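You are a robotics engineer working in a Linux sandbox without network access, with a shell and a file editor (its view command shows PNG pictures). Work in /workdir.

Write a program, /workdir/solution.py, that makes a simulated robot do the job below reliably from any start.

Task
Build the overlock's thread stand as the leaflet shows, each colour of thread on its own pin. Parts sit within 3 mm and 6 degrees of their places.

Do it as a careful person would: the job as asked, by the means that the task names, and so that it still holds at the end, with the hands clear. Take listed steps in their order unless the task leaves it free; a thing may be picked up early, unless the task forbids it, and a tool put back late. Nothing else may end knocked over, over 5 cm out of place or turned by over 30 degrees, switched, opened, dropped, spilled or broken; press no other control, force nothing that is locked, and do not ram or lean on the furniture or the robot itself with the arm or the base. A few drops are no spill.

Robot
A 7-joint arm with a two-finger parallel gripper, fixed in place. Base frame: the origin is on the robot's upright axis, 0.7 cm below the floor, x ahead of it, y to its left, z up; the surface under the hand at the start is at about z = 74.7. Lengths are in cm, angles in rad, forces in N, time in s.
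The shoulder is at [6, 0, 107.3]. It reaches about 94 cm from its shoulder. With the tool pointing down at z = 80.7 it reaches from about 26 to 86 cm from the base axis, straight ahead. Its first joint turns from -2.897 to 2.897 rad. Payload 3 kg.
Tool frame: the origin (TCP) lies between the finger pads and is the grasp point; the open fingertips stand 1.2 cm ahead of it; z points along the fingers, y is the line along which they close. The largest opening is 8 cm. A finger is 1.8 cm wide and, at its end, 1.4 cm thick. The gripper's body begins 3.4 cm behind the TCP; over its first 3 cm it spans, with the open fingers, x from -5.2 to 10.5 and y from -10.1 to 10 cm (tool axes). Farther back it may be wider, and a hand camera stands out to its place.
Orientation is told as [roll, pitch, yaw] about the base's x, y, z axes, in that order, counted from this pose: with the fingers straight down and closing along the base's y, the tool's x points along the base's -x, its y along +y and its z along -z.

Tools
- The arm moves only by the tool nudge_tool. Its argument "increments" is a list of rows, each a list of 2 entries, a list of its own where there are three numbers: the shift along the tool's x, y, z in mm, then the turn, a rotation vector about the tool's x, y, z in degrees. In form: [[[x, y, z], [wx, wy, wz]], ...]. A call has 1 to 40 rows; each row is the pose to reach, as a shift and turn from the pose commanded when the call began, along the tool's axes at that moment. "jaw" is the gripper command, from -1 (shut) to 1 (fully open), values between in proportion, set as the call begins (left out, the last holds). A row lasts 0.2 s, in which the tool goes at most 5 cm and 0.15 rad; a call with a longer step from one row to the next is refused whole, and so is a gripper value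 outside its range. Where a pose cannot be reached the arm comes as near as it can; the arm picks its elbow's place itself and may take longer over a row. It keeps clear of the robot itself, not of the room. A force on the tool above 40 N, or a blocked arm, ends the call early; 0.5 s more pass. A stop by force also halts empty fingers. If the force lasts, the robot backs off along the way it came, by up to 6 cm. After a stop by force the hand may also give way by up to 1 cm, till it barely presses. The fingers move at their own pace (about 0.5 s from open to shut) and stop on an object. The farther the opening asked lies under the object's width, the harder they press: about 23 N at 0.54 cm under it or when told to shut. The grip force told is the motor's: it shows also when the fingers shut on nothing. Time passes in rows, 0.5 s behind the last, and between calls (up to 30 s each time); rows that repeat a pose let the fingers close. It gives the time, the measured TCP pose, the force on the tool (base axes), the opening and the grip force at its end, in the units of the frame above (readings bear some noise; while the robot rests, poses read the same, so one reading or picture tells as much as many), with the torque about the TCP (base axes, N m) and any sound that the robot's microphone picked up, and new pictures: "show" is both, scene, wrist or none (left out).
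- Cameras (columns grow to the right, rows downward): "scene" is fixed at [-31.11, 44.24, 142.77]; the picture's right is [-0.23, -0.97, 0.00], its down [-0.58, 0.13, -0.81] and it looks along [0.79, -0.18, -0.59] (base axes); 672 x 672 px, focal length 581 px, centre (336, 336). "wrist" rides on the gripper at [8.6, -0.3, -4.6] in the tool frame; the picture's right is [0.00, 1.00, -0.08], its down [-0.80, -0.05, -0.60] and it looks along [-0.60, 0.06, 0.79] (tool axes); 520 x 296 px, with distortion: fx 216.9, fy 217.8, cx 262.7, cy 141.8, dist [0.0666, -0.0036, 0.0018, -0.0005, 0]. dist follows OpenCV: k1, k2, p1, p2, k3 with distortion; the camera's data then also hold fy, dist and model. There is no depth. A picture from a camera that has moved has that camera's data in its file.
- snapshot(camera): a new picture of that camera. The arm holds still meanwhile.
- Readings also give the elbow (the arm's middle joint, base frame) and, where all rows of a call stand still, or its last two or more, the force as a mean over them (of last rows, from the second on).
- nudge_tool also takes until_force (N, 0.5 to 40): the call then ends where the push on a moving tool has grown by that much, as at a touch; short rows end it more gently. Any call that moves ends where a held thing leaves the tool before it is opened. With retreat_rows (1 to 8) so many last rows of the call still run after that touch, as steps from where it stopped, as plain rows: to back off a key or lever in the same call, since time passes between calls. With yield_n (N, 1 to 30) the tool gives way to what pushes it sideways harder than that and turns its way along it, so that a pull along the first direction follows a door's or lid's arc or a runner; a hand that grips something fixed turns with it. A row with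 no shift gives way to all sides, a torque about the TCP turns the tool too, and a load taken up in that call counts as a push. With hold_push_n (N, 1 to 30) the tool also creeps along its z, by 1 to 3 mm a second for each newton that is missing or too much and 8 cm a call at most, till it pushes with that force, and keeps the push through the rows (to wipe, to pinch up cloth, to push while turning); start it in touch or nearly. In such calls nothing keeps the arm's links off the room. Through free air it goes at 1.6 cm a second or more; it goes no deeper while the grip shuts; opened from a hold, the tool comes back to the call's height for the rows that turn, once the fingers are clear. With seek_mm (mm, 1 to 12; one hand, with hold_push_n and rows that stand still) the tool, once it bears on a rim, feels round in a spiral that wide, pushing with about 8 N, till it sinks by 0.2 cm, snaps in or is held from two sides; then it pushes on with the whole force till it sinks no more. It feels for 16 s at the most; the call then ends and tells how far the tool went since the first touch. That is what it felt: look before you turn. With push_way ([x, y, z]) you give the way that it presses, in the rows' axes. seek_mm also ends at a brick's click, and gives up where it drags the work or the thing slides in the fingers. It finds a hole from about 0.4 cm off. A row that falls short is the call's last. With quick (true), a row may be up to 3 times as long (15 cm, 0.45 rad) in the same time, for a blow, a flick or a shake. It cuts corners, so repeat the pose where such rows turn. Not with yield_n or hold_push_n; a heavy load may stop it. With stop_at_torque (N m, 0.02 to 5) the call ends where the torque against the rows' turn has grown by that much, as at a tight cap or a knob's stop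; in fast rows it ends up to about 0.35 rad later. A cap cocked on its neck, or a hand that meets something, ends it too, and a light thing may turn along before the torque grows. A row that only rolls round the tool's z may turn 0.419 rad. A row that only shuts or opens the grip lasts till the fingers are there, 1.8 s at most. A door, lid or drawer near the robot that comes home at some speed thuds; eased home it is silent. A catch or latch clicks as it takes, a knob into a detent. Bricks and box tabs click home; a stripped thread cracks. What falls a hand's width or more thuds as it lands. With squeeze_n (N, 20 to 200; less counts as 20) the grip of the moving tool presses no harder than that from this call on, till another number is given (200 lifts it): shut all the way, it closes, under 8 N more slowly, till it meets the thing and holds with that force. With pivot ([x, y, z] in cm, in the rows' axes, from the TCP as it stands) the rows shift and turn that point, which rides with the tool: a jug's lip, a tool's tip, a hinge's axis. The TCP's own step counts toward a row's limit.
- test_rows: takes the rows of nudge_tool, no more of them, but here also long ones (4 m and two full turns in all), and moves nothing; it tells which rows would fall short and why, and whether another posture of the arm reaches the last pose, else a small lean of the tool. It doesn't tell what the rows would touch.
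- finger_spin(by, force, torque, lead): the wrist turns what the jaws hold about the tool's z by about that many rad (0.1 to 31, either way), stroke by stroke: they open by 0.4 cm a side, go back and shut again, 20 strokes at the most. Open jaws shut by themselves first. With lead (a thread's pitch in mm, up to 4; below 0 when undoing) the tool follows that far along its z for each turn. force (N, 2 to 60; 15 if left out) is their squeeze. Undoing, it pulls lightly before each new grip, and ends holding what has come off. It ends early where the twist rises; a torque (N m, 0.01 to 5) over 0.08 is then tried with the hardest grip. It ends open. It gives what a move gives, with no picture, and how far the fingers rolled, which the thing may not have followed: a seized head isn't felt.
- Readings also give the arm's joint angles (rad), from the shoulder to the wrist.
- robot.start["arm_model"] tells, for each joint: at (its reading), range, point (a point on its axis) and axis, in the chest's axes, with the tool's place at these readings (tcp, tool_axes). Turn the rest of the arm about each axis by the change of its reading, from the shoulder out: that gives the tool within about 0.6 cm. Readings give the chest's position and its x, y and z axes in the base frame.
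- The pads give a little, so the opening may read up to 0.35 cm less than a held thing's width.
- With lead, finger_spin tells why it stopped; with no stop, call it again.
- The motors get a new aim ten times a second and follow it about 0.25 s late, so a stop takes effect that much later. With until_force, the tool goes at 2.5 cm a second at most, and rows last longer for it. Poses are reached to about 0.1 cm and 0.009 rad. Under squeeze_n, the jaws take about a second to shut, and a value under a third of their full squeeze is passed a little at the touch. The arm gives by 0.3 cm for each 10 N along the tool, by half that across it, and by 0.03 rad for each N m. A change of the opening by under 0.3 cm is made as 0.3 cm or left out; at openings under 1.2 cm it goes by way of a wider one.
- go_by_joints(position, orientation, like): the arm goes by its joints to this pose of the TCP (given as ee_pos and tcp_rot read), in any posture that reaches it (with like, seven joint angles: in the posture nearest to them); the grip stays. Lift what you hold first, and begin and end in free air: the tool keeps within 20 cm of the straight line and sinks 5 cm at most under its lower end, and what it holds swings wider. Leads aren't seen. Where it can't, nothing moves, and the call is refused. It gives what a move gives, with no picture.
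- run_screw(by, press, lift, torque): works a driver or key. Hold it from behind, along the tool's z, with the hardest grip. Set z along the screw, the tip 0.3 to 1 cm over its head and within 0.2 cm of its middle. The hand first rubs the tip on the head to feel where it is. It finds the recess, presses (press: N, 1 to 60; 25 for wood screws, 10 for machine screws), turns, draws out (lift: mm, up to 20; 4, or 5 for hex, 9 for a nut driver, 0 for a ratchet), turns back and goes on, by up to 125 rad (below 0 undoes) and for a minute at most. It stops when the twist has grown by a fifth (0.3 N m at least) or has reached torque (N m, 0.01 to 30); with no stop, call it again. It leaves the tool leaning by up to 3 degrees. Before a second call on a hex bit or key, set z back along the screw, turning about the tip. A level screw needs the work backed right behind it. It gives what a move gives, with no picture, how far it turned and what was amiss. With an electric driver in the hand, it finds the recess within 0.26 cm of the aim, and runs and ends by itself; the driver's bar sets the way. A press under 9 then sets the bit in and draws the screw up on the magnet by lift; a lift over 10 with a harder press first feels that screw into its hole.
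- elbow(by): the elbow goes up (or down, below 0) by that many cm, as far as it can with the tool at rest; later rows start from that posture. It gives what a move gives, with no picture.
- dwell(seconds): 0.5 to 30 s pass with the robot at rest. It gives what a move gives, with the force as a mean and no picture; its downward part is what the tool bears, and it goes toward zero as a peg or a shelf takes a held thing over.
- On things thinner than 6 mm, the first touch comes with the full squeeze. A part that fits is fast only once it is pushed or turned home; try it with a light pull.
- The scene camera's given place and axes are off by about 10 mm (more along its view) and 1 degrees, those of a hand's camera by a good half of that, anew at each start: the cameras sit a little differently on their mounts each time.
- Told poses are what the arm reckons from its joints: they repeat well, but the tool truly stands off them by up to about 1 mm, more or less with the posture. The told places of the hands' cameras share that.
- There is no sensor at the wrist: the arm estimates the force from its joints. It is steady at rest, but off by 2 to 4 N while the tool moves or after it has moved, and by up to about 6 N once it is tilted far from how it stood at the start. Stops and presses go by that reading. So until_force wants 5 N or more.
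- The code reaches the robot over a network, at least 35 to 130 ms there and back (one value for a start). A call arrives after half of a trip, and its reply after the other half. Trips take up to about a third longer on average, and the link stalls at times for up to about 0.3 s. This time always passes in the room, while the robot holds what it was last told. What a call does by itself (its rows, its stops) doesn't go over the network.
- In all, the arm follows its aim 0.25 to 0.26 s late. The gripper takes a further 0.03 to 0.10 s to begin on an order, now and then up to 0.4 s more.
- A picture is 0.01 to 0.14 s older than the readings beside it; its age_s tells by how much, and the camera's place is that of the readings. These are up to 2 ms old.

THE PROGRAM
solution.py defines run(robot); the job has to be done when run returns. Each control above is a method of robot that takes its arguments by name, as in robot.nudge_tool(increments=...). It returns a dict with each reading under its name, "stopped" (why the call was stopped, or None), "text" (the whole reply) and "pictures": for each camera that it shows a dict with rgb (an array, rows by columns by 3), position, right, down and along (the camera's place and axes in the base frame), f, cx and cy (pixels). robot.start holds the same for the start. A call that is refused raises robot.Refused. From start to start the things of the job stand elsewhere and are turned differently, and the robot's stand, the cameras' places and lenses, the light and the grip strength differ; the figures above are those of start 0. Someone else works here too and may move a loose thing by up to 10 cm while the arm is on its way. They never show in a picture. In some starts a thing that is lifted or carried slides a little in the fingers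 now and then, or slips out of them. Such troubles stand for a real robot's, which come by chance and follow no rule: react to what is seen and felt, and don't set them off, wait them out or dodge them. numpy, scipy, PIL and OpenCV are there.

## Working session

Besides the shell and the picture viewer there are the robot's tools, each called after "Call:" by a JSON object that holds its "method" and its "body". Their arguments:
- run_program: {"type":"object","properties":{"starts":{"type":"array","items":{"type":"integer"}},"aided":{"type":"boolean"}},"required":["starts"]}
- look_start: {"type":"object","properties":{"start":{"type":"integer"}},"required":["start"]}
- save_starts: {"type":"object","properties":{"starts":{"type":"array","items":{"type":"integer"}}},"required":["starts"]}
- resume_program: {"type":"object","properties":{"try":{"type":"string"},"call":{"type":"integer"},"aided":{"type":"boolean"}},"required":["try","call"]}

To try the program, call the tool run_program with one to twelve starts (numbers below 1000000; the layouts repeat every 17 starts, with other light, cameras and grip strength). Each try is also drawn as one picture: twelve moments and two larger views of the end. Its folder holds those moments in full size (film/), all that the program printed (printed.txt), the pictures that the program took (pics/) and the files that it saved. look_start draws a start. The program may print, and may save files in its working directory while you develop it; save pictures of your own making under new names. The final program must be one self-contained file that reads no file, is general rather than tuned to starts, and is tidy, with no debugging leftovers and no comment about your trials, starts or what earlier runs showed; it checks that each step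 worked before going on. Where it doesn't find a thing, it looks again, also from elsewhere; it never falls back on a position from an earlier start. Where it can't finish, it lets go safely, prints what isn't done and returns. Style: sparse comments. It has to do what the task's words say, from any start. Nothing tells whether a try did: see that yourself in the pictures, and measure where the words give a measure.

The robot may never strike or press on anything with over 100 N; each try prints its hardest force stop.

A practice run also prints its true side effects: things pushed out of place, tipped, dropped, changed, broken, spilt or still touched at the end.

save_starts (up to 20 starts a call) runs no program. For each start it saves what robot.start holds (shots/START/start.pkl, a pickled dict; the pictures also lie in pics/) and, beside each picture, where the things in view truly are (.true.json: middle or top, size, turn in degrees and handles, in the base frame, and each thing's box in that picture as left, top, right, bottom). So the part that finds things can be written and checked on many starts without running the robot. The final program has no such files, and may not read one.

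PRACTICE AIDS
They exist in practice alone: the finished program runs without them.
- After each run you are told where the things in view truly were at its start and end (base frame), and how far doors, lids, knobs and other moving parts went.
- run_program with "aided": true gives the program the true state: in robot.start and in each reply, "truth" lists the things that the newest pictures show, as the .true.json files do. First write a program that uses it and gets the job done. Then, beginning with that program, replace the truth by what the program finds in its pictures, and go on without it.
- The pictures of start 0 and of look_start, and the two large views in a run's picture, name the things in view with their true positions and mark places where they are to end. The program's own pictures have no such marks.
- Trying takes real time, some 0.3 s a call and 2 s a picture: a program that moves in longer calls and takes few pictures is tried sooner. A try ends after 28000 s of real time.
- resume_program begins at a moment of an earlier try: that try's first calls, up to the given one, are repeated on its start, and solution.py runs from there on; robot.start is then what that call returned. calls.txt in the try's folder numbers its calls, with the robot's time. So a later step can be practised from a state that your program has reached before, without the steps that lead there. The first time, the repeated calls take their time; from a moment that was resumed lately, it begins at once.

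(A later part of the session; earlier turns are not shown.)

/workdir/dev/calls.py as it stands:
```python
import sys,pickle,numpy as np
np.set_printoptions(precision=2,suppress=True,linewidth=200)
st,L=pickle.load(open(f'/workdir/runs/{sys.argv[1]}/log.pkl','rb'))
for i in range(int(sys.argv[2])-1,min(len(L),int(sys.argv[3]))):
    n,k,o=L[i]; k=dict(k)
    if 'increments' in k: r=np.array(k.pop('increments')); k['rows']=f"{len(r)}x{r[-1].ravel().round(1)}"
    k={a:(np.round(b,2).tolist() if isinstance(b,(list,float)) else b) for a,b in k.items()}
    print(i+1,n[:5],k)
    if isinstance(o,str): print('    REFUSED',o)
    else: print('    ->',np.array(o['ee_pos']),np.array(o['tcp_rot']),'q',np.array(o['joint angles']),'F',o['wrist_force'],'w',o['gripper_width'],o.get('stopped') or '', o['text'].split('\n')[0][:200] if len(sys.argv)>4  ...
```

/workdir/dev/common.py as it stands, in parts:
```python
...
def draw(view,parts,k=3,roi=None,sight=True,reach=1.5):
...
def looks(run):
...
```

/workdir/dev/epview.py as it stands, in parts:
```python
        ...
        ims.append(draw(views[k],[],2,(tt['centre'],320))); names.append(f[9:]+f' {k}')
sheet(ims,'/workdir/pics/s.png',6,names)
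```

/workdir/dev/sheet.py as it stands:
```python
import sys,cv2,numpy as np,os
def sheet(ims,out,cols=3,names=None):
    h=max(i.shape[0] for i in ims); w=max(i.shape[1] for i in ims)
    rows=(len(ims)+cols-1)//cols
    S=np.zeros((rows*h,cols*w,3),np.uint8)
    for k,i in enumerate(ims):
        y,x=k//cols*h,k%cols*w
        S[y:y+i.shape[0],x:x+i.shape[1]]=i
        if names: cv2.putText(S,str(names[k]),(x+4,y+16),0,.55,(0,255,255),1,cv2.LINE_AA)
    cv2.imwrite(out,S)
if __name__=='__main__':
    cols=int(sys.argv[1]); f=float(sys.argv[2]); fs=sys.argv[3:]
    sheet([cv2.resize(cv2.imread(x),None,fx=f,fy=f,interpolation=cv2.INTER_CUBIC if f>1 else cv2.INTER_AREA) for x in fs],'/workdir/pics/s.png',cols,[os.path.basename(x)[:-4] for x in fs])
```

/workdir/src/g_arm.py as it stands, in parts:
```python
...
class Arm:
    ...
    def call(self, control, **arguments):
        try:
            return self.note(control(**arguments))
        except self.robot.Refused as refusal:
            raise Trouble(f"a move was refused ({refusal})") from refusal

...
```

Call:
{"method": "run_program", "body": {"starts": [40,41,42,43,44,45,46,47,48,49,50,51], "aided": true}}

```text
start 40: the program ran to its end; ended at 794 s after 419 calls; force stops 0; side effects: none; picture: runs/018_start40/film.png
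truly, at the start (base frame, cm): thread stand base middle [51.8, 43.5, 78.9], turned -43.0 degrees; cone dish middle [20.7, 66.9, 75.2], turned -149.0 degrees; cone adapter middle [34.6, 17.5, 76.7], turned 26.0 degrees; overlock cone middle [25.6, 33.6, 79.5], turned -136.0 degrees; cone dish middle [5.8, 52.5, 75.2], turned -9.0 degrees; cone adapter middle [33.8, 46.0, 76.7], turned -4.0 degrees; overlock cone middle [44.7, 24.2, 79.5], turned -90.0 degrees; cone dish middle [28.3, 55.0, 75.2], turned 52.0 degrees; cone adapter middle [66.9, 4.6, 76.7], turned -140.0 degrees; overlock cone middle [58.3, 9.7, 79.5], turned -16.0 degrees; cone dish middle [40.5, 71.9, 75.2], turned 127.0 degrees; cone adapter middle [55.1, -1.5, 76.7], turned 63.0 degrees; overlock cone middle [73.7, 31.9, 79.5], turned 97.0 degrees; square mast middle [68.3, 21.8, 86.2], turned 65.0 degrees; thread guide arm middle [45.0, 34.0, 75.7], turned -31.0 degrees; mast block middle [68.3, 21.8, 76.1], turned -34.0 degrees
truly, at the end (base frame, cm): thread stand base middle [51.8, 43.5, 78.9], turned -43.0 degrees; cone dish middle [53.4, 39.5, 76.6], turned -147.0 degrees; overlock cone middle [41.9, 50.3, 81.3], turned -132.0 degrees; cone dish middle [41.9, 50.3, 76.6], turned -7.0 degrees; overlock cone middle [47.7, 45.0, 81.3], turned -44.0 degrees; cone dish middle [47.7, 44.9, 76.6], turned 54.0 degrees; overlock cone middle [53.5, 39.5, 81.3], turned 15.0 degrees; cone dish middle [59.1, 34.0, 76.6], turned -156.0 degrees; overlock cone middle [59.2, 34.0, 81.3], turned 9.0 degrees; square mast middle [54.3, 46.2, 86.8], turned -43.0 degrees; thread guide arm middle [52.2, 44.0, 96.2], turned -43.0 degrees
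The leaflet shows: yellow, red, blue, white
The thread stand is built.

start 41: the program ran to its end; ended at 897 s after 462 calls; force stops 0; side effects: none; picture: runs/018_start41/film.png
truly, at the start (base frame, cm): thread stand base middle [41.6, 61.3, 79.3], turned -44.0 degrees; cone dish middle [19.9, 74.4, 75.4], turned -170.0 degrees; cone adapter middle [21.8, 46.6, 77.0], turned -76.0 degrees; overlock cone middle [39.8, 32.6, 79.9], turned -152.0 degrees; cone dish middle [6.1, 71.3, 75.4], turned 63.0 degrees; cone adapter middle [20.3, 37.7, 77.0], turned 177.0 degrees; overlock cone middle [54.9, 27.3, 79.9], turned -59.0 degrees; cone dish middle [2.1, 53.0, 75.4], turned -29.0 degrees; cone adapter middle [56.3, 18.2, 77.0], turned 65.0 degrees; overlock cone middle [33.1, 40.8, 79.9], turned 72.0 degrees; cone dish middle [13.5, 43.1, 75.4], turned 91.0 degrees; cone adapter middle [51.5, 37.5, 77.0], turned 101.0 degrees; overlock cone middle [73.0, 40.7, 79.9], turned -21.0 degrees; square mast middle [63.8, 48.4, 86.9], turned 124.0 degrees; thread guide arm middle [34.2, 50.8, 76.0], turned -41.0 degrees
truly, at the end (base frame, cm): thread stand base middle [41.6, 61.3, 79.3], turned -44.0 degrees; cone dish middle [49.1, 51.3, 76.9], turned -49.0 degrees; overlock cone middle [31.3, 68.5, 81.8], turned -151.0 degrees; cone dish middle [43.2, 57.1, 76.9], turned 64.0 degrees; overlock cone middle [37.3, 62.8, 81.8], turned 3.0 degrees; cone dish middle [37.3, 62.7, 76.9], turned -28.0 degrees; overlock cone middle [43.2, 57.1, 81.8], turned 178.0 degrees; cone dish middle [31.4, 68.5, 76.9], turned 92.0 degrees; overlock cone middle [49.1, 51.4, 81.8], turned -135.0 degrees; square mast middle [44.3, 64.0, 87.5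], turned 136.0 degrees; thread guide arm middle [42.0, 61.7, 97.2], turned -44.0 degrees; leaflet middle [38.4, 88.4, 87.4], turned -33.0 degrees
The leaflet shows: yellow, red, blue, white
Trying again, as the arm was held up.
The white cone has slipped out.
The white cone is not where it should be.
The white cone has slipped out.
The white cone is not where it should be.
Trying again, as the arm was held up.
The white cone has slipped out.
The white cone is not where it should be.
The thread stand is built.

start 42: the program ran to its end; ended at 751 s after 412 calls; force stops 0; side effects: none; picture: runs/018_start42/film.png
truly, at the start (base frame, cm): thread stand base middle [55.8, 59.4, 78.4], turned -35.0 degrees; cone dish middle [5.3, 56.6, 74.6], turned 24.0 degrees; cone adapter middle [25.0, 73.9, 76.1], turned -92.0 degrees; overlock cone middle [78.7, 21.0, 79.0], turned 74.0 degrees; cone dish middle [33.3, 39.1, 74.6], turned -115.0 degrees; cone adapter middle [20.5, 44.2, 76.1], turned 77.0 degrees; overlock cone middle [72.3, 37.5, 79.0], turned 61.0 degrees; cone dish middle [34.3, 82.0, 74.6], turned 57.0 degrees; cone adapter middle [47.8, 29.2, 76.1], turned 17.0 degrees; overlock cone middle [65.5, 29.2, 79.0], turned 84.0 degrees; cone dish middle [16.6, 73.4, 74.6], turned 177.0 degrees; cone adapter middle [32.3, 67.0, 76.1], turned 18.0 degrees; overlock cone middle [61.2, 19.9, 79.0], turned -160.0 degrees; square mast middle [82.5, 49.7, 85.9], turned 108.0 degrees; thread guide arm middle [47.2, 46.0, 75.1], turned -42.0 degrees
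truly, at the end (base frame, cm): thread stand base middle [55.8, 59.4, 78.4], turned -35.0 degrees; cone dish middle [51.4, 60.1, 76.0], turned 19.0 degrees; overlock cone middle [44.8, 64.8, 80.9], turned -51.0 degrees; cone dish middle [44.8, 64.8, 76.0], turned -120.0 degrees; overlock cone middle [51.4, 60.2, 80.9], turned 71.0 degrees; cone dish middle [64.7, 50.8, 76.0], turned 7.0 degrees; overlock cone middle [58.0, 55.5, 80.9], turned 124.0 degrees; cone dish middle [58.1, 55.4, 76.0], turned 173.0 degrees; overlock cone middle [64.8, 50.8, 80.9], turned -120.0 degrees; square mast middle [58.0, 62.5, 86.6], turned 145.0 degrees; thread guide arm middle [56.2, 59.9, 96.2], turned -35.0 degrees
The leaflet shows: yellow, red, blue, white
Trying again, as the grip on the dish failed.
The dish is not where it should be.
The thread stand is built.

start 43: the program ran to its end; ended at 801 s after 420 calls; force stops 0; side effects: none; picture: runs/018_start43/film.png
truly, at the start (base frame, cm): thread stand base middle [71.6, 24.7, 78.7], turned -43.0 degrees; cone dish middle [45.3, 51.3, 74.7], turned -78.0 degrees; cone adapter middle [47.4, 10.9, 76.4], turned -79.0 degrees; overlock cone middle [48.2, 4.2, 79.3], turned 58.0 degrees; cone dish middle [49.9, 43.5, 74.7], turned 117.0 degrees; cone adapter middle [74.0, 0.3, 76.4], turned 26.0 degrees; overlock cone middle [77.2, -27.2, 79.3], turned 80.0 degrees; cone dish middle [43.5, 37.9, 74.7], turned -97.0 degrees; cone adapter middle [65.7, -7.9, 76.4], turned -141.0 degrees; overlock cone middle [70.0, -12.4, 79.3], turned 160.0 degrees; cone dish middle [38.5, 19.6, 74.7], turned -62.0 degrees; cone adapter middle [72.4, -17.9, 76.4], turned 92.0 degrees; overlock cone middle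 [92.6, -8.0, 79.3], turned 143.0 degrees; square mast middle [86.5, 4.7, 86.4], turned -21.0 degrees; thread guide arm middle [58.9, 16.2, 75.3], turned -66.0 degrees
truly, at the end (base frame, cm): thread stand base middle [71.6, 24.7, 78.7], turned -43.0 degrees; cone dish middle [73.3, 20.5, 76.2], turned -76.0 degrees; overlock cone middle [61.0, 31.8, 81.2], turned 60.0 degrees; cone dish middle [67.1, 26.1, 76.2], turned 120.0 degrees; overlock cone middle [67.2, 26.1, 81.2], turned 22.0 degrees; cone dish middle [61.0, 31.7, 76.2], turned -95.0 degrees; overlock cone middle [73.4, 20.4, 81.2], turned 162.0 degrees; cone dish middle [79.5, 14.8, 76.2], turned -75.0 degrees; overlock cone middle [79.5, 14.7, 81.2], turned 130.0 degrees; square mast middle [74.1, 27.6, 87.1], turned -43.0 degrees; thread guide arm middle [72.0, 25.2, 97.0], turned -43.0 degrees; leaflet middle [79.0, 52.9, 86.9], turned -56.0 degrees
The leaflet shows: yellow, blue, red, white
Trying again, as the grip on the dish failed.
The dish is not where it should be.
The thread stand is built.

start 44: the program ran to its end; ended at 792 s after 414 calls; force stops 0; side effects: none; picture: runs/018_start44/film.png
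truly, at the start (base frame, cm): thread stand base middle [74.4, 23.8, 78.0], turned -66.0 degrees; cone dish middle [49.0, 38.6, 74.1], turned 131.0 degrees; cone adapter middle [40.7, 30.4, 75.7], turned 89.0 degrees; overlock cone middle [79.1, -9.7, 78.6], turned 100.0 degrees; cone dish middle [33.5, 44.8, 74.1], turned -34.0 degrees; cone adapter middle [78.2, 3.3, 75.7], turned -144.0 degrees; overlock cone middle [92.4, 19.6, 78.6], turned -99.0 degrees; cone dish middle [56.3, 46.7, 74.1], turned -40.0 degrees; cone adapter middle [55.4, 0.5, 75.7], turned -68.0 degrees; overlock cone middle [51.7, 14.5, 78.6], turned 34.0 degrees; cone dish middle [45.4, 23.9, 74.1], turned 116.0 degrees; cone adapter middle [89.4, -9.9, 75.7], turned -12.0 degrees; overlock cone middle [70.5, -12.9, 78.6], turned -130.0 degrees; square mast middle [90.4, 3.3, 85.6], turned 47.0 degrees; thread guide arm middle [62.7, 17.6, 74.6], turned -47.0 degrees
truly, at the end (base frame, cm): thread stand base middle [74.4, 23.8, 78.0], turned -66.0 degrees; cone dish middle [74.2, 19.3, 75.6], turned 125.0 degrees; overlock cone middle [67.6, 34.5, 80.5], turned 93.0 degrees; cone dish middle [70.9, 26.8, 75.6], turned -40.0 degrees; overlock cone middle [71.0, 26.9, 80.5], turned 132.0 degrees; cone dish middle [77.5, 11.7, 75.6], turned -46.0 degrees; overlock cone middle [74.3, 19.3, 80.5], turned 178.0 degrees; cone dish middle [67.6, 34.4, 75.6], turned 110.0 degrees; overlock cone middle [77.6, 11.7, 80.5], turned -168.0 degrees; square mast middle [77.8, 25.4, 86.3], turned 114.0 degrees; thread guide arm middle [74.9, 24.1, 96.1], turned -66.0 degrees
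The leaflet shows: yellow, red, blue, white
The thread stand is built.

start 45: the program ran to its end; ended at 796 s after 427 calls; force stops 0; side effects: none; picture: runs/018_start45/film.png
truly, at the start (base frame, cm): thread stand base middle [42.1, 52.3, 77.4], turned -21.0 degrees; cone dish middle [16.4, 50.8, 73.6], turned -20.0 degrees; cone adapter middle [9.6, 67.6, 75.1], turned -154.0 degrees; overlock cone middle [60.5, 8.3, 78.0], turned 156.0 degrees; cone dish middle [5.9, 56.5, 73.6], turned -99.0 degrees; cone adapter middle [20.4, 30.4, 75.1], turned 54.0 degrees; overlock cone middle [40.5, 16.9, 78.0], turned -89.0 degrees; cone dish middle [18.2, 71.5, 73.6], turned 139.0 degrees; cone adapter middle [25.8, 35.3, 75.1], turned -9.0 degrees; overlock cone middle [67.8, 42.4, 78.0], turned 145.0 degrees; cone dish middle [14.2, 40.0, 73.6], turned 12.0 degrees; cone adapter middle [34.8, 26.5, 75.1], turned -156.0 degrees; overlock cone middle [50.7, 21.0, 78.0], turned -115.0 degrees; square mast middle [60.1, 35.8, 84.8], turned 124.0 degrees; thread guide arm middle [36.3, 38.2, 74.1], turned -38.0 degrees; mast block middle [60.1, 35.8, 74.5], turned -47.0 degrees
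truly, at the end (base frame, cm): thread stand base middle [42.1, 52.3, 77.4], turned -21.0 degrees; cone dish middle [37.7, 51.9, 75.0], turned -26.0 degrees; overlock cone middle [30.2, 54.7, 79.8], turned 0.0 degrees; cone dish middle [45.2, 49.1, 75.0], turned -105.0 degrees; overlock cone middle [37.6, 52.0, 79.8], turned -97.0 degrees; cone dish middle [52.7, 46.3, 75.0], turned 103.0 degrees; overlock cone middle [45.2, 49.1, 79.8], turned 94.0 degrees; cone dish middle [30.1, 54.7, 75.0], turned 122.0 degrees; overlock cone middle [52.8, 46.3, 79.8], turned -121.0 degrees; square mast middle [43.4, 55.8, 85.4], turned 159.0 degrees; thread guide arm middle [42.3, 52.9, 94.9], turned -21.0 degrees
The leaflet shows: yellow, red, blue, white
The dish has slipped out.
The dish is not where it should be.
The thread stand is built.

start 46: the program ran to its end; ended at 785 s after 420 calls; force stops 0; side effects: none; picture: runs/018_start46/film.png
truly, at the start (base frame, cm): thread stand base middle [13.9, 76.4, 77.3], turned 148.0 degrees; cone dish middle [3.7, 58.4, 73.9], turned -43.0 degrees; cone adapter middle [22.7, 39.0, 75.3], turned -16.0 degrees; overlock cone middle [39.5, 62.9, 77.9], turned 86.0 degrees; cone dish middle [-5.9, 80.3, 73.9], turned 50.0 degrees; cone adapter middle [6.9, 68.0, 75.3], turned 49.0 degrees; overlock cone middle [61.4, 52.1, 77.9], turned 22.0 degrees; cone dish middle [-7.4, 58.1, 73.9], turned 91.0 degrees; cone adapter middle [14.0, 43.7, 75.3], turned 159.0 degrees; overlock cone middle [38.3, 55.0, 77.9], turned 28.0 degrees; cone dish middle [-2.7, 71.5, 73.9], turned -153.0 degrees; cone adapter middle [21.7, 47.8, 75.3], turned 14.0 degrees; overlock cone middle [63.8, 33.9, 77.9],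 turned -115.0 degrees; square mast middle [49.5, 49.8, 84.0], turned 55.0 degrees; thread guide arm middle [23.2, 57.8, 74.4], turned -40.0 degrees
truly, at the end (base frame, cm): thread stand base middle [13.9, 76.4, 77.3], turned 148.0 degrees; cone dish middle [24.0, 72.0, 75.2], turned -43.0 degrees; overlock cone middle [24.0, 72.1, 79.5], turned -96.0 degrees; cone dish middle [5.7, 83.6, 75.2], turned 122.0 degrees; overlock cone middle [17.9, 75.9, 79.5], turned 154.0 degrees; cone dish middle [17.9, 76.0, 75.2], turned 92.0 degrees; overlock cone middle [11.8, 79.8, 79.5], turned -140.0 degrees; cone dish middle [11.8, 79.8, 75.2], turned -155.0 degrees; overlock cone middle [5.7, 83.7, 79.5], turned -72.0 degrees; square mast middle [12.2, 73.5, 84.6], turned -122.0 degrees; thread guide arm middle [13.6, 75.9, 93.1], turned 148.0 degrees
The leaflet shows: yellow, red, blue, white
Trying again, as the grip on the dish failed.
The dish is not where it should be.
The thread stand is built.

start 47: the program ran to its end; ended at 988 s after 498 calls; force stops 0; side effects: none; picture: runs/018_start47/film.png
truly, at the start (base frame, cm): thread stand base middle [59.5, 35.4, 78.1], turned -58.0 degrees; cone dish middle [31.1, 44.4, 74.1], turned -141.0 degrees; cone adapter middle [27.2, 38.1, 75.7], turned 81.0 degrees; overlock cone middle [67.3, 7.5, 78.7], turned -166.0 degrees; cone dish middle [19.5, 43.8, 74.1], turned -64.0 degrees; cone adapter middle [37.1, 16.4, 75.7], turned 167.0 degrees; overlock cone middle [59.6, 14.5, 78.7], turned -59.0 degrees; cone dish middle [26.1, 58.0, 74.1], turned 30.0 degrees; cone adapter middle [26.3, 29.2, 75.7], turned -145.0 degrees; overlock cone middle [45.8, 12.8, 78.7], turned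 90.0 degrees; cone dish middle [47.1, 61.1, 74.1], turned -150.0 degrees; cone adapter middle [61.4, -1.4, 75.7], turned 180.0 degrees; overlock cone middle [86.0, 9.7, 78.7], turned -146.0 degrees; square mast middle [72.7, 16.6, 85.9], turned -53.0 degrees; thread guide arm middle [46.5, 28.9, 74.6], turned -40.0 degrees; mast block middle [72.7, 16.6, 75.1], turned -61.0 degrees
truly, at the end (base frame, cm): thread stand base middle [59.5, 35.4, 78.1], turned -58.0 degrees; cone dish middle [60.0, 30.8, 75.6], turned 161.0 degrees; overlock cone middle [51.1, 45.1, 80.6], turned 118.0 degrees; cone dish middle [51.1, 45.1, 75.6], turned -68.0 degrees; overlock cone middle [55.6, 37.9, 80.6], turned -87.0 degrees; cone dish middle [55.6, 38.0, 75.6], turned 91.0 degrees; overlock cone middle [60.0, 30.8, 80.6], turned -133.0 degrees; cone dish middle [64.4, 23.6, 75.6], turned 96.0 degrees; overlock cone middle [64.5, 23.6, 80.6], turned 111.0 degrees; square mast middle [62.8, 37.5, 86.5], turned -58.0 degrees; thread guide arm middle [60.0, 35.8, 96.5], turned -58.0 degrees; mast block middle [72.7, 16.6, 75.1], turned -61.0 degrees
The leaflet shows: yellow, blue, red, white
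The dish has slipped out.
The dish is not where it should be.
Trying again, as the grip on the dish failed.
The dish is not where it should be.
Trying again, as the arm was held up.
The yellow cone has slipped out.
The yellow cone is not where it should be.
The thread stand is built.

start 48: the program ran to its end; ended at 769 s after 398 calls; force stops 0; side effects: none; picture: runs/018_start48/film.png
truly, at the start (base frame, cm): thread stand base middle [37.0, 59.0, 78.7], turned 160.0 degrees; cone dish middle [14.3, 59.0, 75.0], turned 137.0 degrees; cone adapter middle [27.1, 30.9, 76.5], turned 111.0 degrees; overlock cone middle [74.7, 49.3, 79.2], turned -77.0 degrees; cone dish middle [6.9, 53.5, 75.0], turned 47.0 degrees; cone adapter middle [44.5, 28.1, 76.5], turned -153.0 degrees; overlock cone middle [57.6, 14.6, 79.2], turned 153.0 degrees; cone dish middle [15.1, 68.5, 75.0], turned 179.0 degrees; cone adapter middle [58.6, 37.2, 76.5], turned 84.0 degrees; overlock cone middle [75.4, 37.4, 79.2], turned 173.0 degrees; cone dish middle [16.7, 46.7, 75.0], turned -51.0 degrees; cone adapter middle [53.3, 47.2, 76.5], turned 100.0 degrees; overlock cone middle [57.6, 22.6, 79.2], turned 57.0 degrees; square mast middle [64.2, 52.4, 85.7], turned 117.0 degrees; thread guide arm middle [40.0, 43.2, 75.5], turned -24.0 degrees; leaflet middle [36.4, 81.5, 88.3], turned -30.0 degrees
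truly, at the end (base frame, cm): thread stand base middle [37.0, 59.0, 78.7], turned 160.0 degrees; cone dish middle [34.1, 62.1, 76.4], turned 132.0 degrees; overlock cone middle [48.5, 56.7, 81.0], turned -68.0 degrees; cone dish middle [41.3, 59.4, 76.4], turned 42.0 degrees; overlock cone middle [41.3, 59.5, 81.0], turned -141.0 degrees; cone dish middle [26.9, 64.7, 76.4], turned 172.0 degrees; overlock cone middle [34.2, 62.1, 81.0], turned 107.0 degrees; cone dish middle [48.5, 56.7, 76.4], turned -57.0 degrees; overlock cone middle [26.9, 64.7, 81.0], turned -53.0 degrees; square mast middle [35.8, 55.6, 86.3], turned 70.0 degrees; thread guide arm middle [36.8, 58.4, 95.4], turned 160.0 degrees; leaflet middle [36.4, 81.5, 88.3], turned -30.0 degrees
The leaflet shows: yellow, red, blue, white
The thread stand is built.

start 49: the program ran to its end; ended at 2172 s after 843 calls; force stops 0; side effects: none; picture: runs/018_start49/film.png
truly, at the start (base frame, cm): thread stand base middle [52.6, 59.8, 77.5], turned -25.0 degrees; cone dish middle [23.9, 75.4, 74.1], turned 177.0 degrees; cone adapter middle [31.6, 48.3, 75.5], turned 45.0 degrees; overlock cone middle [49.7, 31.0, 78.0], turned -56.0 degrees; cone dish middle [28.2, 64.5, 74.1], turned -165.0 degrees; cone adapter middle [59.9, 37.9, 75.5], turned -147.0 degrees; overlock cone middle [81.2, 44.2, 78.0], turned -46.0 degrees; cone dish middle [21.7, 54.6, 74.1], turned -25.0 degrees; cone adapter middle [50.0, 18.4, 75.5], turned 146.0 degrees; overlock cone middle [59.4, 28.1, 78.0], turned 57.0 degrees; cone dish middle [24.5, 40.3, 74.1], turned 90.0 degrees; cone adapter middle [59.3, 13.7, 75.5], turned 37.0 degrees; overlock cone middle [36.1, 41.7, 78.0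], turned 99.0 degrees; square mast middle [66.1, 32.4, 84.2], turned 120.0 degrees; thread guide arm middle [46.6, 48.6, 74.5], turned -29.0 degrees
truly, at the end (base frame, cm): thread stand base middle [52.6, 59.8, 77.5], turned -25.0 degrees; cone dish middle [61.7, 53.7, 75.4], turned -102.0 degrees; cone adapter middle [55.2, 56.7, 77.1], turned 65.0 degrees; overlock cone middle [49.7, 31.0, 78.0], turned -56.0 degrees; cone dish middle [55.2, 56.7, 75.4], turned -160.0 degrees; cone adapter middle [61.7, 53.7, 77.1], turned 63.0 degrees; overlock cone middle [81.2, 44.2, 78.0], turned -46.0 degrees; cone dish middle [48.6, 59.7, 75.4], turned -20.0 degrees; cone adapter middle [42.0, 62.7, 77.1], turned 152.0 degrees; overlock cone middle [59.4, 28.1, 78.0], turned 57.0 degrees; cone dish middle [42.0, 62.7, 75.4], turned 96.0 degrees; cone adapter middle [48.6, 59.7, 77.1], turned 132.0 degrees; overlock cone middle [36.1, 41.7, 78.0], turned 99.0 degrees; square mast middle [66.1, 32.4, 84.2], turned 120.0 degrees; thread guide arm middle [46.6, 48.6, 74.5], turned -29.0 degrees; leaflet middle [85.8, 63.9, 86.0], turned 142.0 degrees
The leaflet shows: yellow, blue, red, white
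Trying again, as the grip on the adapter failed.
The adapter is not where it should be.
The blue cone is not where it should be.
The blue cone is not where it should be.
The blue cone is not where it should be.
The blue cone is not where it should be.
The blue cone is not where it should be.
The blue cone is not where it should be.
The blue cone is not where it should be.
The blue cone is not where it should be.
The blue cone is not where it should be.
The blue cone is not where it should be.
The blue cone is not where it should be.
The blue cone is not where it should be.
The blue cone is not where it should be.
The blue cone is not where it should be.
The blue cone is not where it should be.
The blue cone is not where it should be.
The blue cone is not where it should be.
The blue cone is not where it should be.
The blue cone is not where it should be.
The blue cone is not where it should be.
The blue cone is not where it should be.
The blue cone is not where it should be.
The blue cone is not where it should be.
The blue cone is not where it should be.
The blue cone is not where it should be.
The blue cone is not where it should be.
The blue cone is not where it should be.
The blue cone is not where it should be.
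The blue cone is not where it should be.
The blue cone is not where it should be.
The blue cone is not where it should be.
The blue cone is not where it should be.
The blue cone is not where it should be.
The blue cone is not where it should be.
The blue cone is not where it should be.
Stopped, as it took too many tries. Not done: cones, mast, guide arm.

start 50: the program ran to its end; ended at 1892 s after 933 calls; force stops 0; side effects: none; picture: runs/018_start50/film.png
truly, at the start (base frame, cm): thread stand base middle [58.6, 35.9, 77.6], turned -52.0 degrees; cone dish middle [23.3, 29.3, 73.6], turned 90.0 degrees; cone adapter middle [45.5, 51.4, 75.3], turned -45.0 degrees; overlock cone middle [71.6, -2.6, 78.2], turned 128.0 degrees; cone dish middle [35.1, 41.1, 73.6], turned 158.0 degrees; cone adapter middle [28.5, 48.1, 75.3], turned -15.0 degrees; overlock cone middle [79.4, 27.4, 78.2], turned 71.0 degrees; cone dish middle [38.5, 52.6, 73.6], turned -76.0 degrees; cone adapter middle [59.9, 9.2, 75.3], turned 66.0 degrees; overlock cone middle [48.9, 11.0, 78.2], turned 51.0 degrees; cone dish middle [32.4, 60.0, 73.6], turned -64.0 degrees; cone adapter middle [40.5, 23.1, 75.3], turned 21.0 degrees; overlock cone middle [87.3, 3.0, 78.2], turned 113.0 degrees; square mast middle [76.3, 10.7, 85.3], turned -56.0 degrees; thread guide arm middle [46.6, 27.9, 74.2], turned -48.0 degrees
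truly, at the end (base frame, cm): thread stand base middle [58.6, 35.9, 77.6], turned -52.0 degrees; cone dish middle [49.2, 44.6, 75.1], turned 157.0 degrees; cone adapter middle [59.6, 31.4, 77.2], turned 9.0 degrees; overlock cone middle [71.6, -2.6, 78.2], turned 128.0 degrees; cone dish middle [59.6, 31.4, 75.1], turned 150.0 degrees; cone dish middle [64.7, 24.8, 75.1], turned -83.0 degrees; cone adapter middle [25.6, 25.6, 74.5], turned 1.0 degrees; overlock cone middle [48.9, 10.9, 78.2], turned 48.0 degrees; cone dish middle [54.4, 38.0, 75.1], turned -71.0 degrees; overlock cone middle [87.3, 3.0, 78.2], turned 113.0 degrees; square mast middle [76.3, 10.7, 85.3], turned -56.0 degrees; thread guide arm middle [25.1, 40.8, 74.2], turned -25.0 degrees
The leaflet shows: yellow, red, blue, white
The adapter has slipped out.
The adapter is not where it should be.
Stopped, as it took too many tries. Not done: adapters, cones, mast, guide arm.

start 51: the program ran to its end; ended at 802 s after 428 calls; force stops 0; side effects: none; picture: runs/018_start51/film.png
truly, at the start (base frame, cm): thread stand base middle [63.0, 27.9, 78.6], turned -46.0 degrees; cone dish middle [34.7, 29.8, 75.2], turned 115.0 degrees; cone adapter middle [16.3, 41.1, 76.6], turned -134.0 degrees; overlock cone middle [82.5, 3.6, 79.2], turned 83.0 degrees; cone dish middle [28.4, 55.0, 75.2], turned -166.0 degrees; cone adapter middle [51.5, -7.1, 76.6], turned 103.0 degrees; overlock cone middle [45.3, 9.0, 79.2], turned -38.0 degrees; cone dish middle [39.5, 52.9, 75.2], turned 40.0 degrees; cone adapter middle [31.3, 18.3, 76.6], turned -42.0 degrees; overlock cone middle [73.9, -7.5, 79.2], turned -157.0 degrees; cone dish middle [24.8, 41.2, 75.2], turned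 122.0 degrees; cone adapter middle [40.3, 42.9, 76.6], turned 16.0 degrees; overlock cone middle [60.7, 1.7, 79.2], turned -70.0 degrees; square mast middle [73.8, 8.0, 85.4], turned 31.0 degrees; thread guide arm middle [53.4, 20.3, 75.6], turned -33.0 degrees; mast block middle [73.8, 8.0, 76.0], turned -65.0 degrees
truly, at the end (base frame, cm): thread stand base middle [63.0, 27.9, 78.6], turned -46.0 degrees; cone dish middle [54.2, 34.5, 76.5], turned 113.0 degrees; overlock cone middle [54.1, 34.5, 80.8], turned -112.0 degrees; cone dish middle [64.4, 24.0, 76.5], turned -167.0 degrees; overlock cone middle [59.2, 29.2, 80.8], turned -39.0 degrees; cone dish middle [69.5, 18.8, 76.5], turned 174.0 degrees; overlock cone middle [64.4, 24.1, 80.8], turned 142.0 degrees; cone dish middle [59.3, 29.3, 76.5], turned 121.0 degrees; overlock cone middle [69.4, 18.9, 80.8], turned -161.0 degrees; square mast middle [65.5, 30.3, 85.9], turned 134.0 degrees; thread guide arm middle [63.4, 28.3, 94.6], turned -46.0 degrees
The leaflet shows: yellow, blue, red, white
Trying again, as the grip on the dish failed.
The dish is not where it should be.
The thread stand is built.
```

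```bash
cd /workdir && grep -n "blue" runs/018_start49/log.txt | head -12 | cut -c1-200; echo; grep -vE " hold | seen base" runs/018_start50/log.txt | sed -n 25,75p | cut -c1-170
```

```text
1:55 >> The leaflet shows: yellow, blue, red, white
159:400 seen blue cone 0.0 [0. 0.] | err [0.05 0.02 0.1 ] tilt 0.0/0
160:400 >> The blue cone is not where it should be.
161:408 found blue cone [81.28 44.21 78.1 ] 0.89 10 | err [0.08 0.01 0.1 ] tilt 0.0/0
163:413 seen blue cone 0.0 [0. 0.] | err [0.08 0.01 0.1 ] tilt 0.0/0
164:413 >> The blue cone is not where it should be.
165:421 found blue cone [81.26 44.2  78.1 ] 0.87 10 | err [0.06 0.   0.1 ] tilt 0.0/0
167:426 seen blue cone 0.0 [0. 0.] | err [0.06 0.   0.1 ] tilt 0.0/0
168:426 >> The blue cone is not where it should be.
169:434 found blue cone [81.27 44.2  78.1 ] 0.9 9 | err [ 0.07 -0.    0.1 ] tilt 0.0/0
171:439 seen blue cone 0.0 [0. 0.] | err [ 0.07 -0.    0.1 ] tilt 0.0/0
172:439 >> The blue cone is not where it should be.

146 grip dish -0.02 3.9 tilt -12
154 enter dish 0.66 [-2.   1.4 -0.8] [0. 0. 0.]
158 enter dish 0.05 [-2. -1.  1.] [0.07 0.   0.  ]
161 down dish 2.99 [ 0.03 -0.02 -0.09] 0.008 [-3.1 -1.8  0.1]
165 seen dish 0.85 [-0.06 -0.  ] | err [-0.01  0.04  0.01] tilt 0.0/0
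170 seen adapter 0.84 [-0.01 -0.05] | err [-0.02 -0.05 -0.08] tilt 0.0/0
170 seen guide arm 0.91 [-0.05 -0.05] | err [-0.04 -0.06 -0.05] tilt 0.0/0 yaw -0.2
173 grip adapter -0.03 2.8 tilt 0
181 enter adapter 0.06 [0.4 0.3 1.5] [0. 0. 0.]
184 down adapter -0.0 [-0.01  0.02 -0.04] 0.005 [-1.9 -0.2  0.4]
188 seen adapter 0.88 [-0.04  0.06] | err [-0.08  0.03 -0.05] tilt 0.0/0
192 seen adapter 0.76 [ 0.02 -0.06] | err [-0.06 -0.01 -0.08] tilt 0.0/0
195 grip adapter -0.01 2.3 tilt 0
203 enter adapter 0.04 [-0.7  0.7  0.9] [0. 0. 0.]
206 down adapter 0.83 [ 0.03  0.03 -0.  ] 0.005 [0.6 0.2 0.9]
210 seen adapter 0.76 [-0.03  0.06] | err [-0.11  0.05 -0.05] tilt 0.0/0
216 seen adapter 0.88 [ 0.02 -0.01] | err [-0.03  0.06 -0.08] tilt 0.0/0
216 seen guide arm 0.85 [-0.06  0.05] | err [-0.05  0.03 -0.05] tilt 0.0/0 yaw -0.2
219 grip adapter -0.04 2.8 tilt 0
222 STOP the held thing left the tool; the commanded pose is now the measured one
222 SOUND heard: thud
223 >> The adapter has slipped out.
225 >> The adapter is not where it should be.
231 found adapter [40.39  7.66 79.01] 0.38 5 | err [ 14.79 -17.94   4.51] tilt 152.5/94
239 found adapter [26.18 24.82 75.53] 0.49 10 | err [ 0.58 -0.78  1.03] tilt 149.6/94
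239 seen guide arm 0.92 [0.   0.06] | err [-0.07  0.04 -0.05] tilt 0.0/0 yaw 0.1
239 seen mast 0.71 [0.18 0.01] | err [ 0.12  0.03 -0.01] tilt 0.0/0 yaw 0.3
239 seen red cone 0.86 [0.03 0.03] | err [-0.08  0.08 -0.03] tilt 0.0/0
239 seen blue cone 0.93 [-0.01 -0.1 ] | err [-0.06  0.06 -0.03] tilt 0.0/0
244 seen adapter 0.86 [ 0.02 -0.03] | err [-0.02 -0.04 -0.08] tilt 0.0/0
247 grip adapter -0.06 4.0 tilt 0
255 enter adapter 0.01 [-1.3 -0.3  1.1] [0. 0. 0.]
258 down adapter 0.23 [ 0.05 -0.01  0.01] 0.005 [-0.3 -0.3  1.6]
262 seen adapter 0.84 [ 0.03 -0.02] | err [-0.04  0.05 -0.05] tilt 0.0/0
266 seen guide arm 0.9 [0.03 0.04] | err [-0.05  0.02 -0.05] tilt 0.0/0 yaw 0.1
269 grip guide arm -0.06 0.6 tilt 0
277 down guide arm 0.0 [ 0.04  0.03 -0.05] 0.003 [0.6 0.6 0.8]
281 seen guide arm 0.86 [ 0.02 -0.  ] | err [-0.02 -0.08 -0.01] tilt 0.0/0 yaw 0.0
287 seen guide arm 0.82 [-0.01  0.07] | err [-0.03 -0.02 -0.01] tilt 0.0/0 yaw 0.1
290 grip guide arm -0.06 0.1 tilt 0
298 down guide arm 0.0 [-0.07  0.01  0.36] 0.005 [-0.3  1.6  0.8]
302 seen guide arm 0.79 [-0.04  0.11] | err [ 0.03  0.03 -0.01] tilt 0.0/0 yaw 0.2
305 seen guide arm 0.79 [-0.03 -0.03] | err [ 0.    0.   -0.01] tilt 0.0/0 yaw 0.2
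308 grip guide arm -0.06 0.1 tilt 0
316 down guide arm 0.0 [-0.    0.01 -0.07] 0.005 [-0.3  0.2  1. ]
320 seen guide arm 0.82 [0.01 0.02] | err [-0.05  0.05 -0.01] tilt 0.0/0 yaw -0.3
323 seen guide arm 0.81 [-0.01  0.01] | err [-0.06  0.06 -0.01] tilt 0.0/0 yaw -0.3
326 grip guide arm -0.06 0.1 tilt 0
334 down guide arm 0.0 [-0.01  0.01 -0.07] 0.007 [-0.7  1.2  0. ]
338 seen guide arm 0.81 [-0.01  0.03] | err [-0.06  0.05 -0.01] tilt 0.0/0 yaw -0.3
341 seen guide arm 0.81 [-0.01  0.  ] | err [-0.08  0.06 -0.01] tilt 0.0/0 yaw -0.3
```

```bash
cd /workdir && cat > dev/lk.py <<'EOF'
# lk.py RUN:call[:x,y,z] ... -> pics/s.png with the believed parts drawn
from common import *
ims=[];names=[];cache={}
for a in sys.argv[1:]:
    r,i,*roi=a.split(':'); r=r.replace('_','_start')
    if r not in cache: cache[r]={k.i:k for k in looks(r)}
    for j in map(int,i.split(',')):
        k=cache[r][j]
        ims.append(draw(k.view,k.parts+([k.held] if k.held else []),4,(eval(roi[0]),320)) if roi else draw(k.view,k.parts+([k.held] if k.held else []),1.5)); names.append(f'{r} {j}')
sheet(ims,'/workdir/pics/s.png',4 if ims[0].shape[1]<400 else 2,names)
EOF
cd dev; python lk.py 018_49:400; python calls.py 018_start49 400 400; python calls.py 018_start50 224 240 | grep -B0 wrist | cut -c1-20 | tr '\n' ' '
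```

```text
400 nudge {'show': 'wrist', 'rows': '1x[ 0.  0. -0.  0.  0. -0.]'}
    -> [81.23 44.24 88.46] [-0.01  1.19  2.88] q [ 0.78  1.18 -0.3   0.97 -1.29  0.69 -1.18] F [1.9, -1.1, 2.2] w 6.12  
227 nudge {'show': ' -- 229 nudge {'show': ' -- 231 nudge {'show': ' -- 233 nudge {'show': ' -- 235 nudge {'show': ' -- 237 nudge {'show': ' -- 239 nudge {'show': ' 
```

View /workdir/pics/s.png

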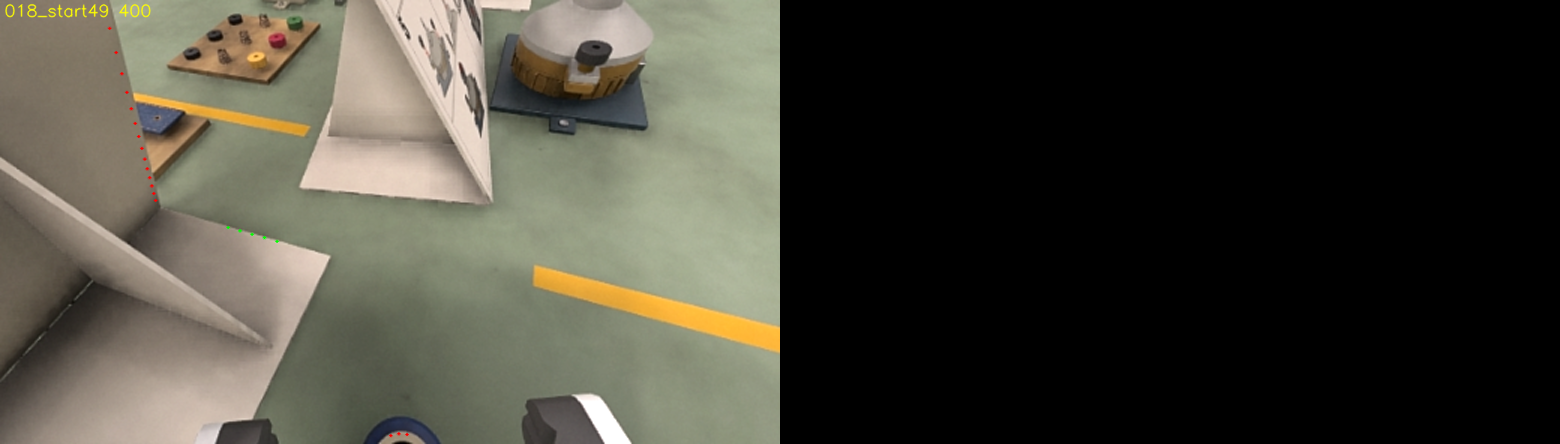

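```bash
cd /workdir/dev; python eps.py $(ls ../runs | grep ^018); python lk.py "018_50:227,229,231,233,235,237,239:25.6,25.6,74.5"; ls ../eps | grep ^018
```

```text
018_start41_0334.pkl
018_start41_0356.pkl
018_start41_0377.pkl
018_start42_0118.pkl
018_start43_0071.pkl
018_start45_0073.pkl
018_start46_0142.pkl
018_start47_0070.pkl
018_start47_0076.pkl
018_start47_0096.pkl
018_start47_0102.pkl
018_start47_0386.pkl
018_start49_0244.pkl
018_start49_0404.pkl
018_start49_0417.pkl
018_start49_0430.pkl
018_start49_0443.pkl
018_start49_0456.pkl
018_start49_0469.pkl
018_start49_0482.pkl
018_start49_0495.pkl
018_start49_0508.pkl
018_start49_0521.pkl
018_start49_0534.pkl
018_start49_0547.pkl
018_start49_0560.pkl
018_start49_0573.pkl
018_start49_0586.pkl
018_start49_0599.pkl
018_start49_0612.pkl
018_start49_0625.pkl
018_start49_0638.pkl
018_start49_0651.pkl
018_start49_0664.pkl
018_start49_0677.pkl
018_start49_0690.pkl
018_start49_0703.pkl
018_start49_0716.pkl
018_start49_0729.pkl
018_start49_0742.pkl
018_start49_0755.pkl
018_start49_0768.pkl
018_start49_0781.pkl
018_start49_0794.pkl
018_start49_0807.pkl
018_start49_0820.pkl
018_start49_0833.pkl
018_start50_0227.pkl
018_start50_0233.pkl
018_start51_0146.pkl
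018_start51_0152.pkl
```

View /workdir/pics/s.png

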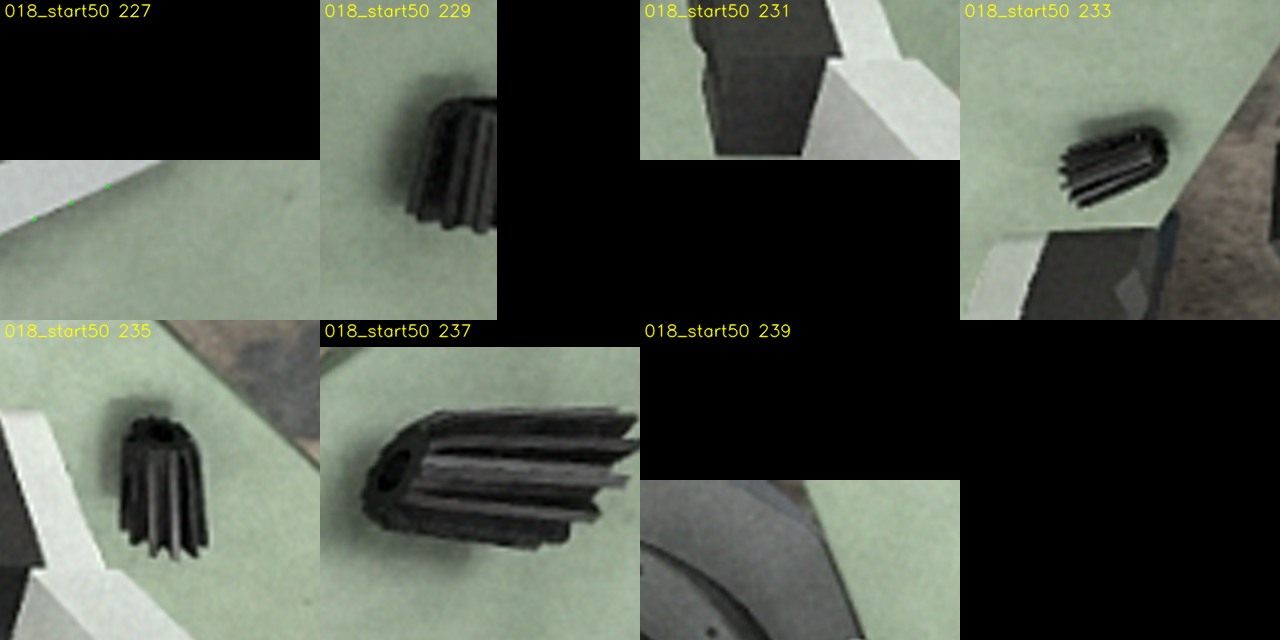

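```bash
cd /workdir; rm eps/018_start49_0[4-8]*; grep -E "white" runs/018_start41/log.txt | cut -c1-150; echo; grep -E "yellow" runs/018_start47/log.txt | cut -c1-150; grep -E "STOP|SOUND|REFUS" runs/018_start4[17]/log.txt | cut -c1-120; grep -c SLID runs/018*/log.txt | tr '\n' ' '
```

```text
55 >> The leaflet shows: yellow, red, blue, white
319 seen white cone 0.63 [-0.05 -0.02] | err [-0.01 -0.05 -0.06] tilt 0.0/0
322 grip white cone 0.0 2.8 tilt 22
324 >> The white cone has slipped out.
332 seen white cone 0.08 [0.01 0.48] | err [0.29 0.58 7.84] tilt 0.1/0
332 >> The white cone is not where it should be.
340 found white cone [72.69 40.58 79.84] 0.78 5 | err [-0.01 -0.02 -0.06] tilt 0.0/0
345 seen white cone 0.63 [0.01 0.02] | err [-0.   -0.   -0.06] tilt 0.0/0
348 grip white cone 0.0 2.7 tilt -20
352 >> The white cone has slipped out.
354 >> The white cone is not where it should be.
360 found white cone [66.71 37.04 79.84] 0.78 6 | err [ 0.01  0.04 -0.06] tilt 0.0/0
363 seen white cone 0.75 [ 0.02 -0.03] | err [ 0.03  0.01 -0.06] tilt 0.0/0
366 grip white cone 0.01 1.2 tilt 0
368 >> The white cone has slipped out.
375 seen white cone 0.11 [0.33 0.12] | err [0.19 0.   5.82] tilt 0.0/0
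375 >> The white cone is not where it should be.
381 found white cone [66.84 37.04 79.84] 0.76 7 | err [-0.06 -0.06 -0.06] tilt 0.0/0
384 seen white cone 0.74 [ 0.02 -0.01] | err [-0.04 -0.06 -0.06] tilt 0.0/0
387 grip white cone 0.01 1.2 tilt 0
392 hold white cone 0.55 0.55 40  0 | err [-0.06 -0.04 -0.12] tilt 0.1/0
394 hold white cone 0.56 0.56 39  0 | err [ 0.02  0.01 -0.13] tilt 0.1/0
395 enter white cone 0.02 [-0.5 -0.7 -0.3] [0. 0. 0.]
398 hold white cone 0.61 0.61 34  0 | err [ 0.01 -0.1  -0.04] tilt 0.1/0
398 down white cone -0.0 [0.02 0.03 0.03] 0.003 [-1.3 -1.8  1.1]
402 seen white cone 0.77 [0.   0.06] | err [-0.01 -0.06 -0.06] tilt 0.0/0
461 seen white cone 0.76 [ 0.09 -0.03] | err [ 0.01 -0.04 -0.06] tilt 0.0/0

55 >> The leaflet shows: yellow, blue, red, white
349 seen yellow cone 0.82 [-0.02 -0.09] | err [ 0.02 -0.16 -0.07] tilt 0.0/0
372 seen yellow cone 0.93 [ 0.01 -0.04] | err [ 0.06 -0.11 -0.07] tilt 0.0/0
375 grip yellow cone 0.04 1.2 tilt 0
377 >> The yellow cone has slipped out.
384 seen yellow cone 0.1 [ 0.39 -0.05] | err [ 0.3  -0.15  5.17] tilt 0.0/0
384 >> The yellow cone is not where it should be.
392 found yellow cone [67.39  7.38 78.63] 0.94 6 | err [-0.01 -0.12 -0.07] tilt 0.0/0
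397 seen yellow cone 0.91 [-0.01 -0.01] | err [-0.02 -0.13 -0.07] tilt 0.0/0
400 grip yellow cone 0.04 1.2 tilt 0
405 hold yellow cone 0.72 0.72 40  0 | err [ 0.02 -0.08  0.14] tilt 0.2/0
407 hold yellow cone 0.73 0.73 39 SLID 9 | err [ 0.02 -0.13 -0.2 ] tilt 0.2/0
409 hold yellow cone 0.78 0.78 41  0 | err [ 0.04 -0.16 -0.17] tilt 0.2/0
410 enter yellow cone -0.02 [-1.5 -0.1 -0.5] [0. 0. 0.]
413 hold yellow cone 0.8 0.8 34  0 | err [ 0.09 -0.12 -0.09] tilt 0.1/0
413 down yellow cone 0.0 [-0.01 -0.01 -0.07] 0.005 [-3.6  0.4  0.4]
417 seen yellow cone 0.9 [-0.02  0.02] | err [ 0.09 -0.09 -0.03] tilt 0.0/0
497 seen yellow cone 0.88 [-0.   -0.03] | err [ 0.06 -0.06 -0.03] tilt 0.0/0
runs/018_start41/log.txt:323 STOP stopped in row 9: the held thing left the tool; the commanded pose is now the measured
runs/018_start41/log.txt:351 STOP the held thing left the tool; the commanded pose is now the measured one
runs/018_start41/log.txt:351 SOUND heard: thud
runs/018_start41/log.txt:367 STOP stopped in row 7: the held thing left the tool; the commanded pose is now the measured
runs/018_start47/log.txt:65 STOP stopped in row 3: the held thing left the tool; the commanded pose is now the measured 
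runs/018_start47/log.txt:65 SOUND heard: thud
runs/018_start47/log.txt:376 STOP stopped in row 6: the held thing left the tool; the commanded pose is now the measured
runs/018_start40/log.txt:6 runs/018_start41/log.txt:3 runs/018_start42/log.txt:1 runs/018_start43/log.txt:0 runs/018_start44/log.txt:3 runs/018_start45/log.txt:1 runs/018_start46/log.txt:0 runs/018_start47/log.txt:2 runs/018_start48/log.txt:2 runs/018_start49/log.txt:8 runs/018_start50/log.txt:5 runs/018_start51/log.txt:0 
```

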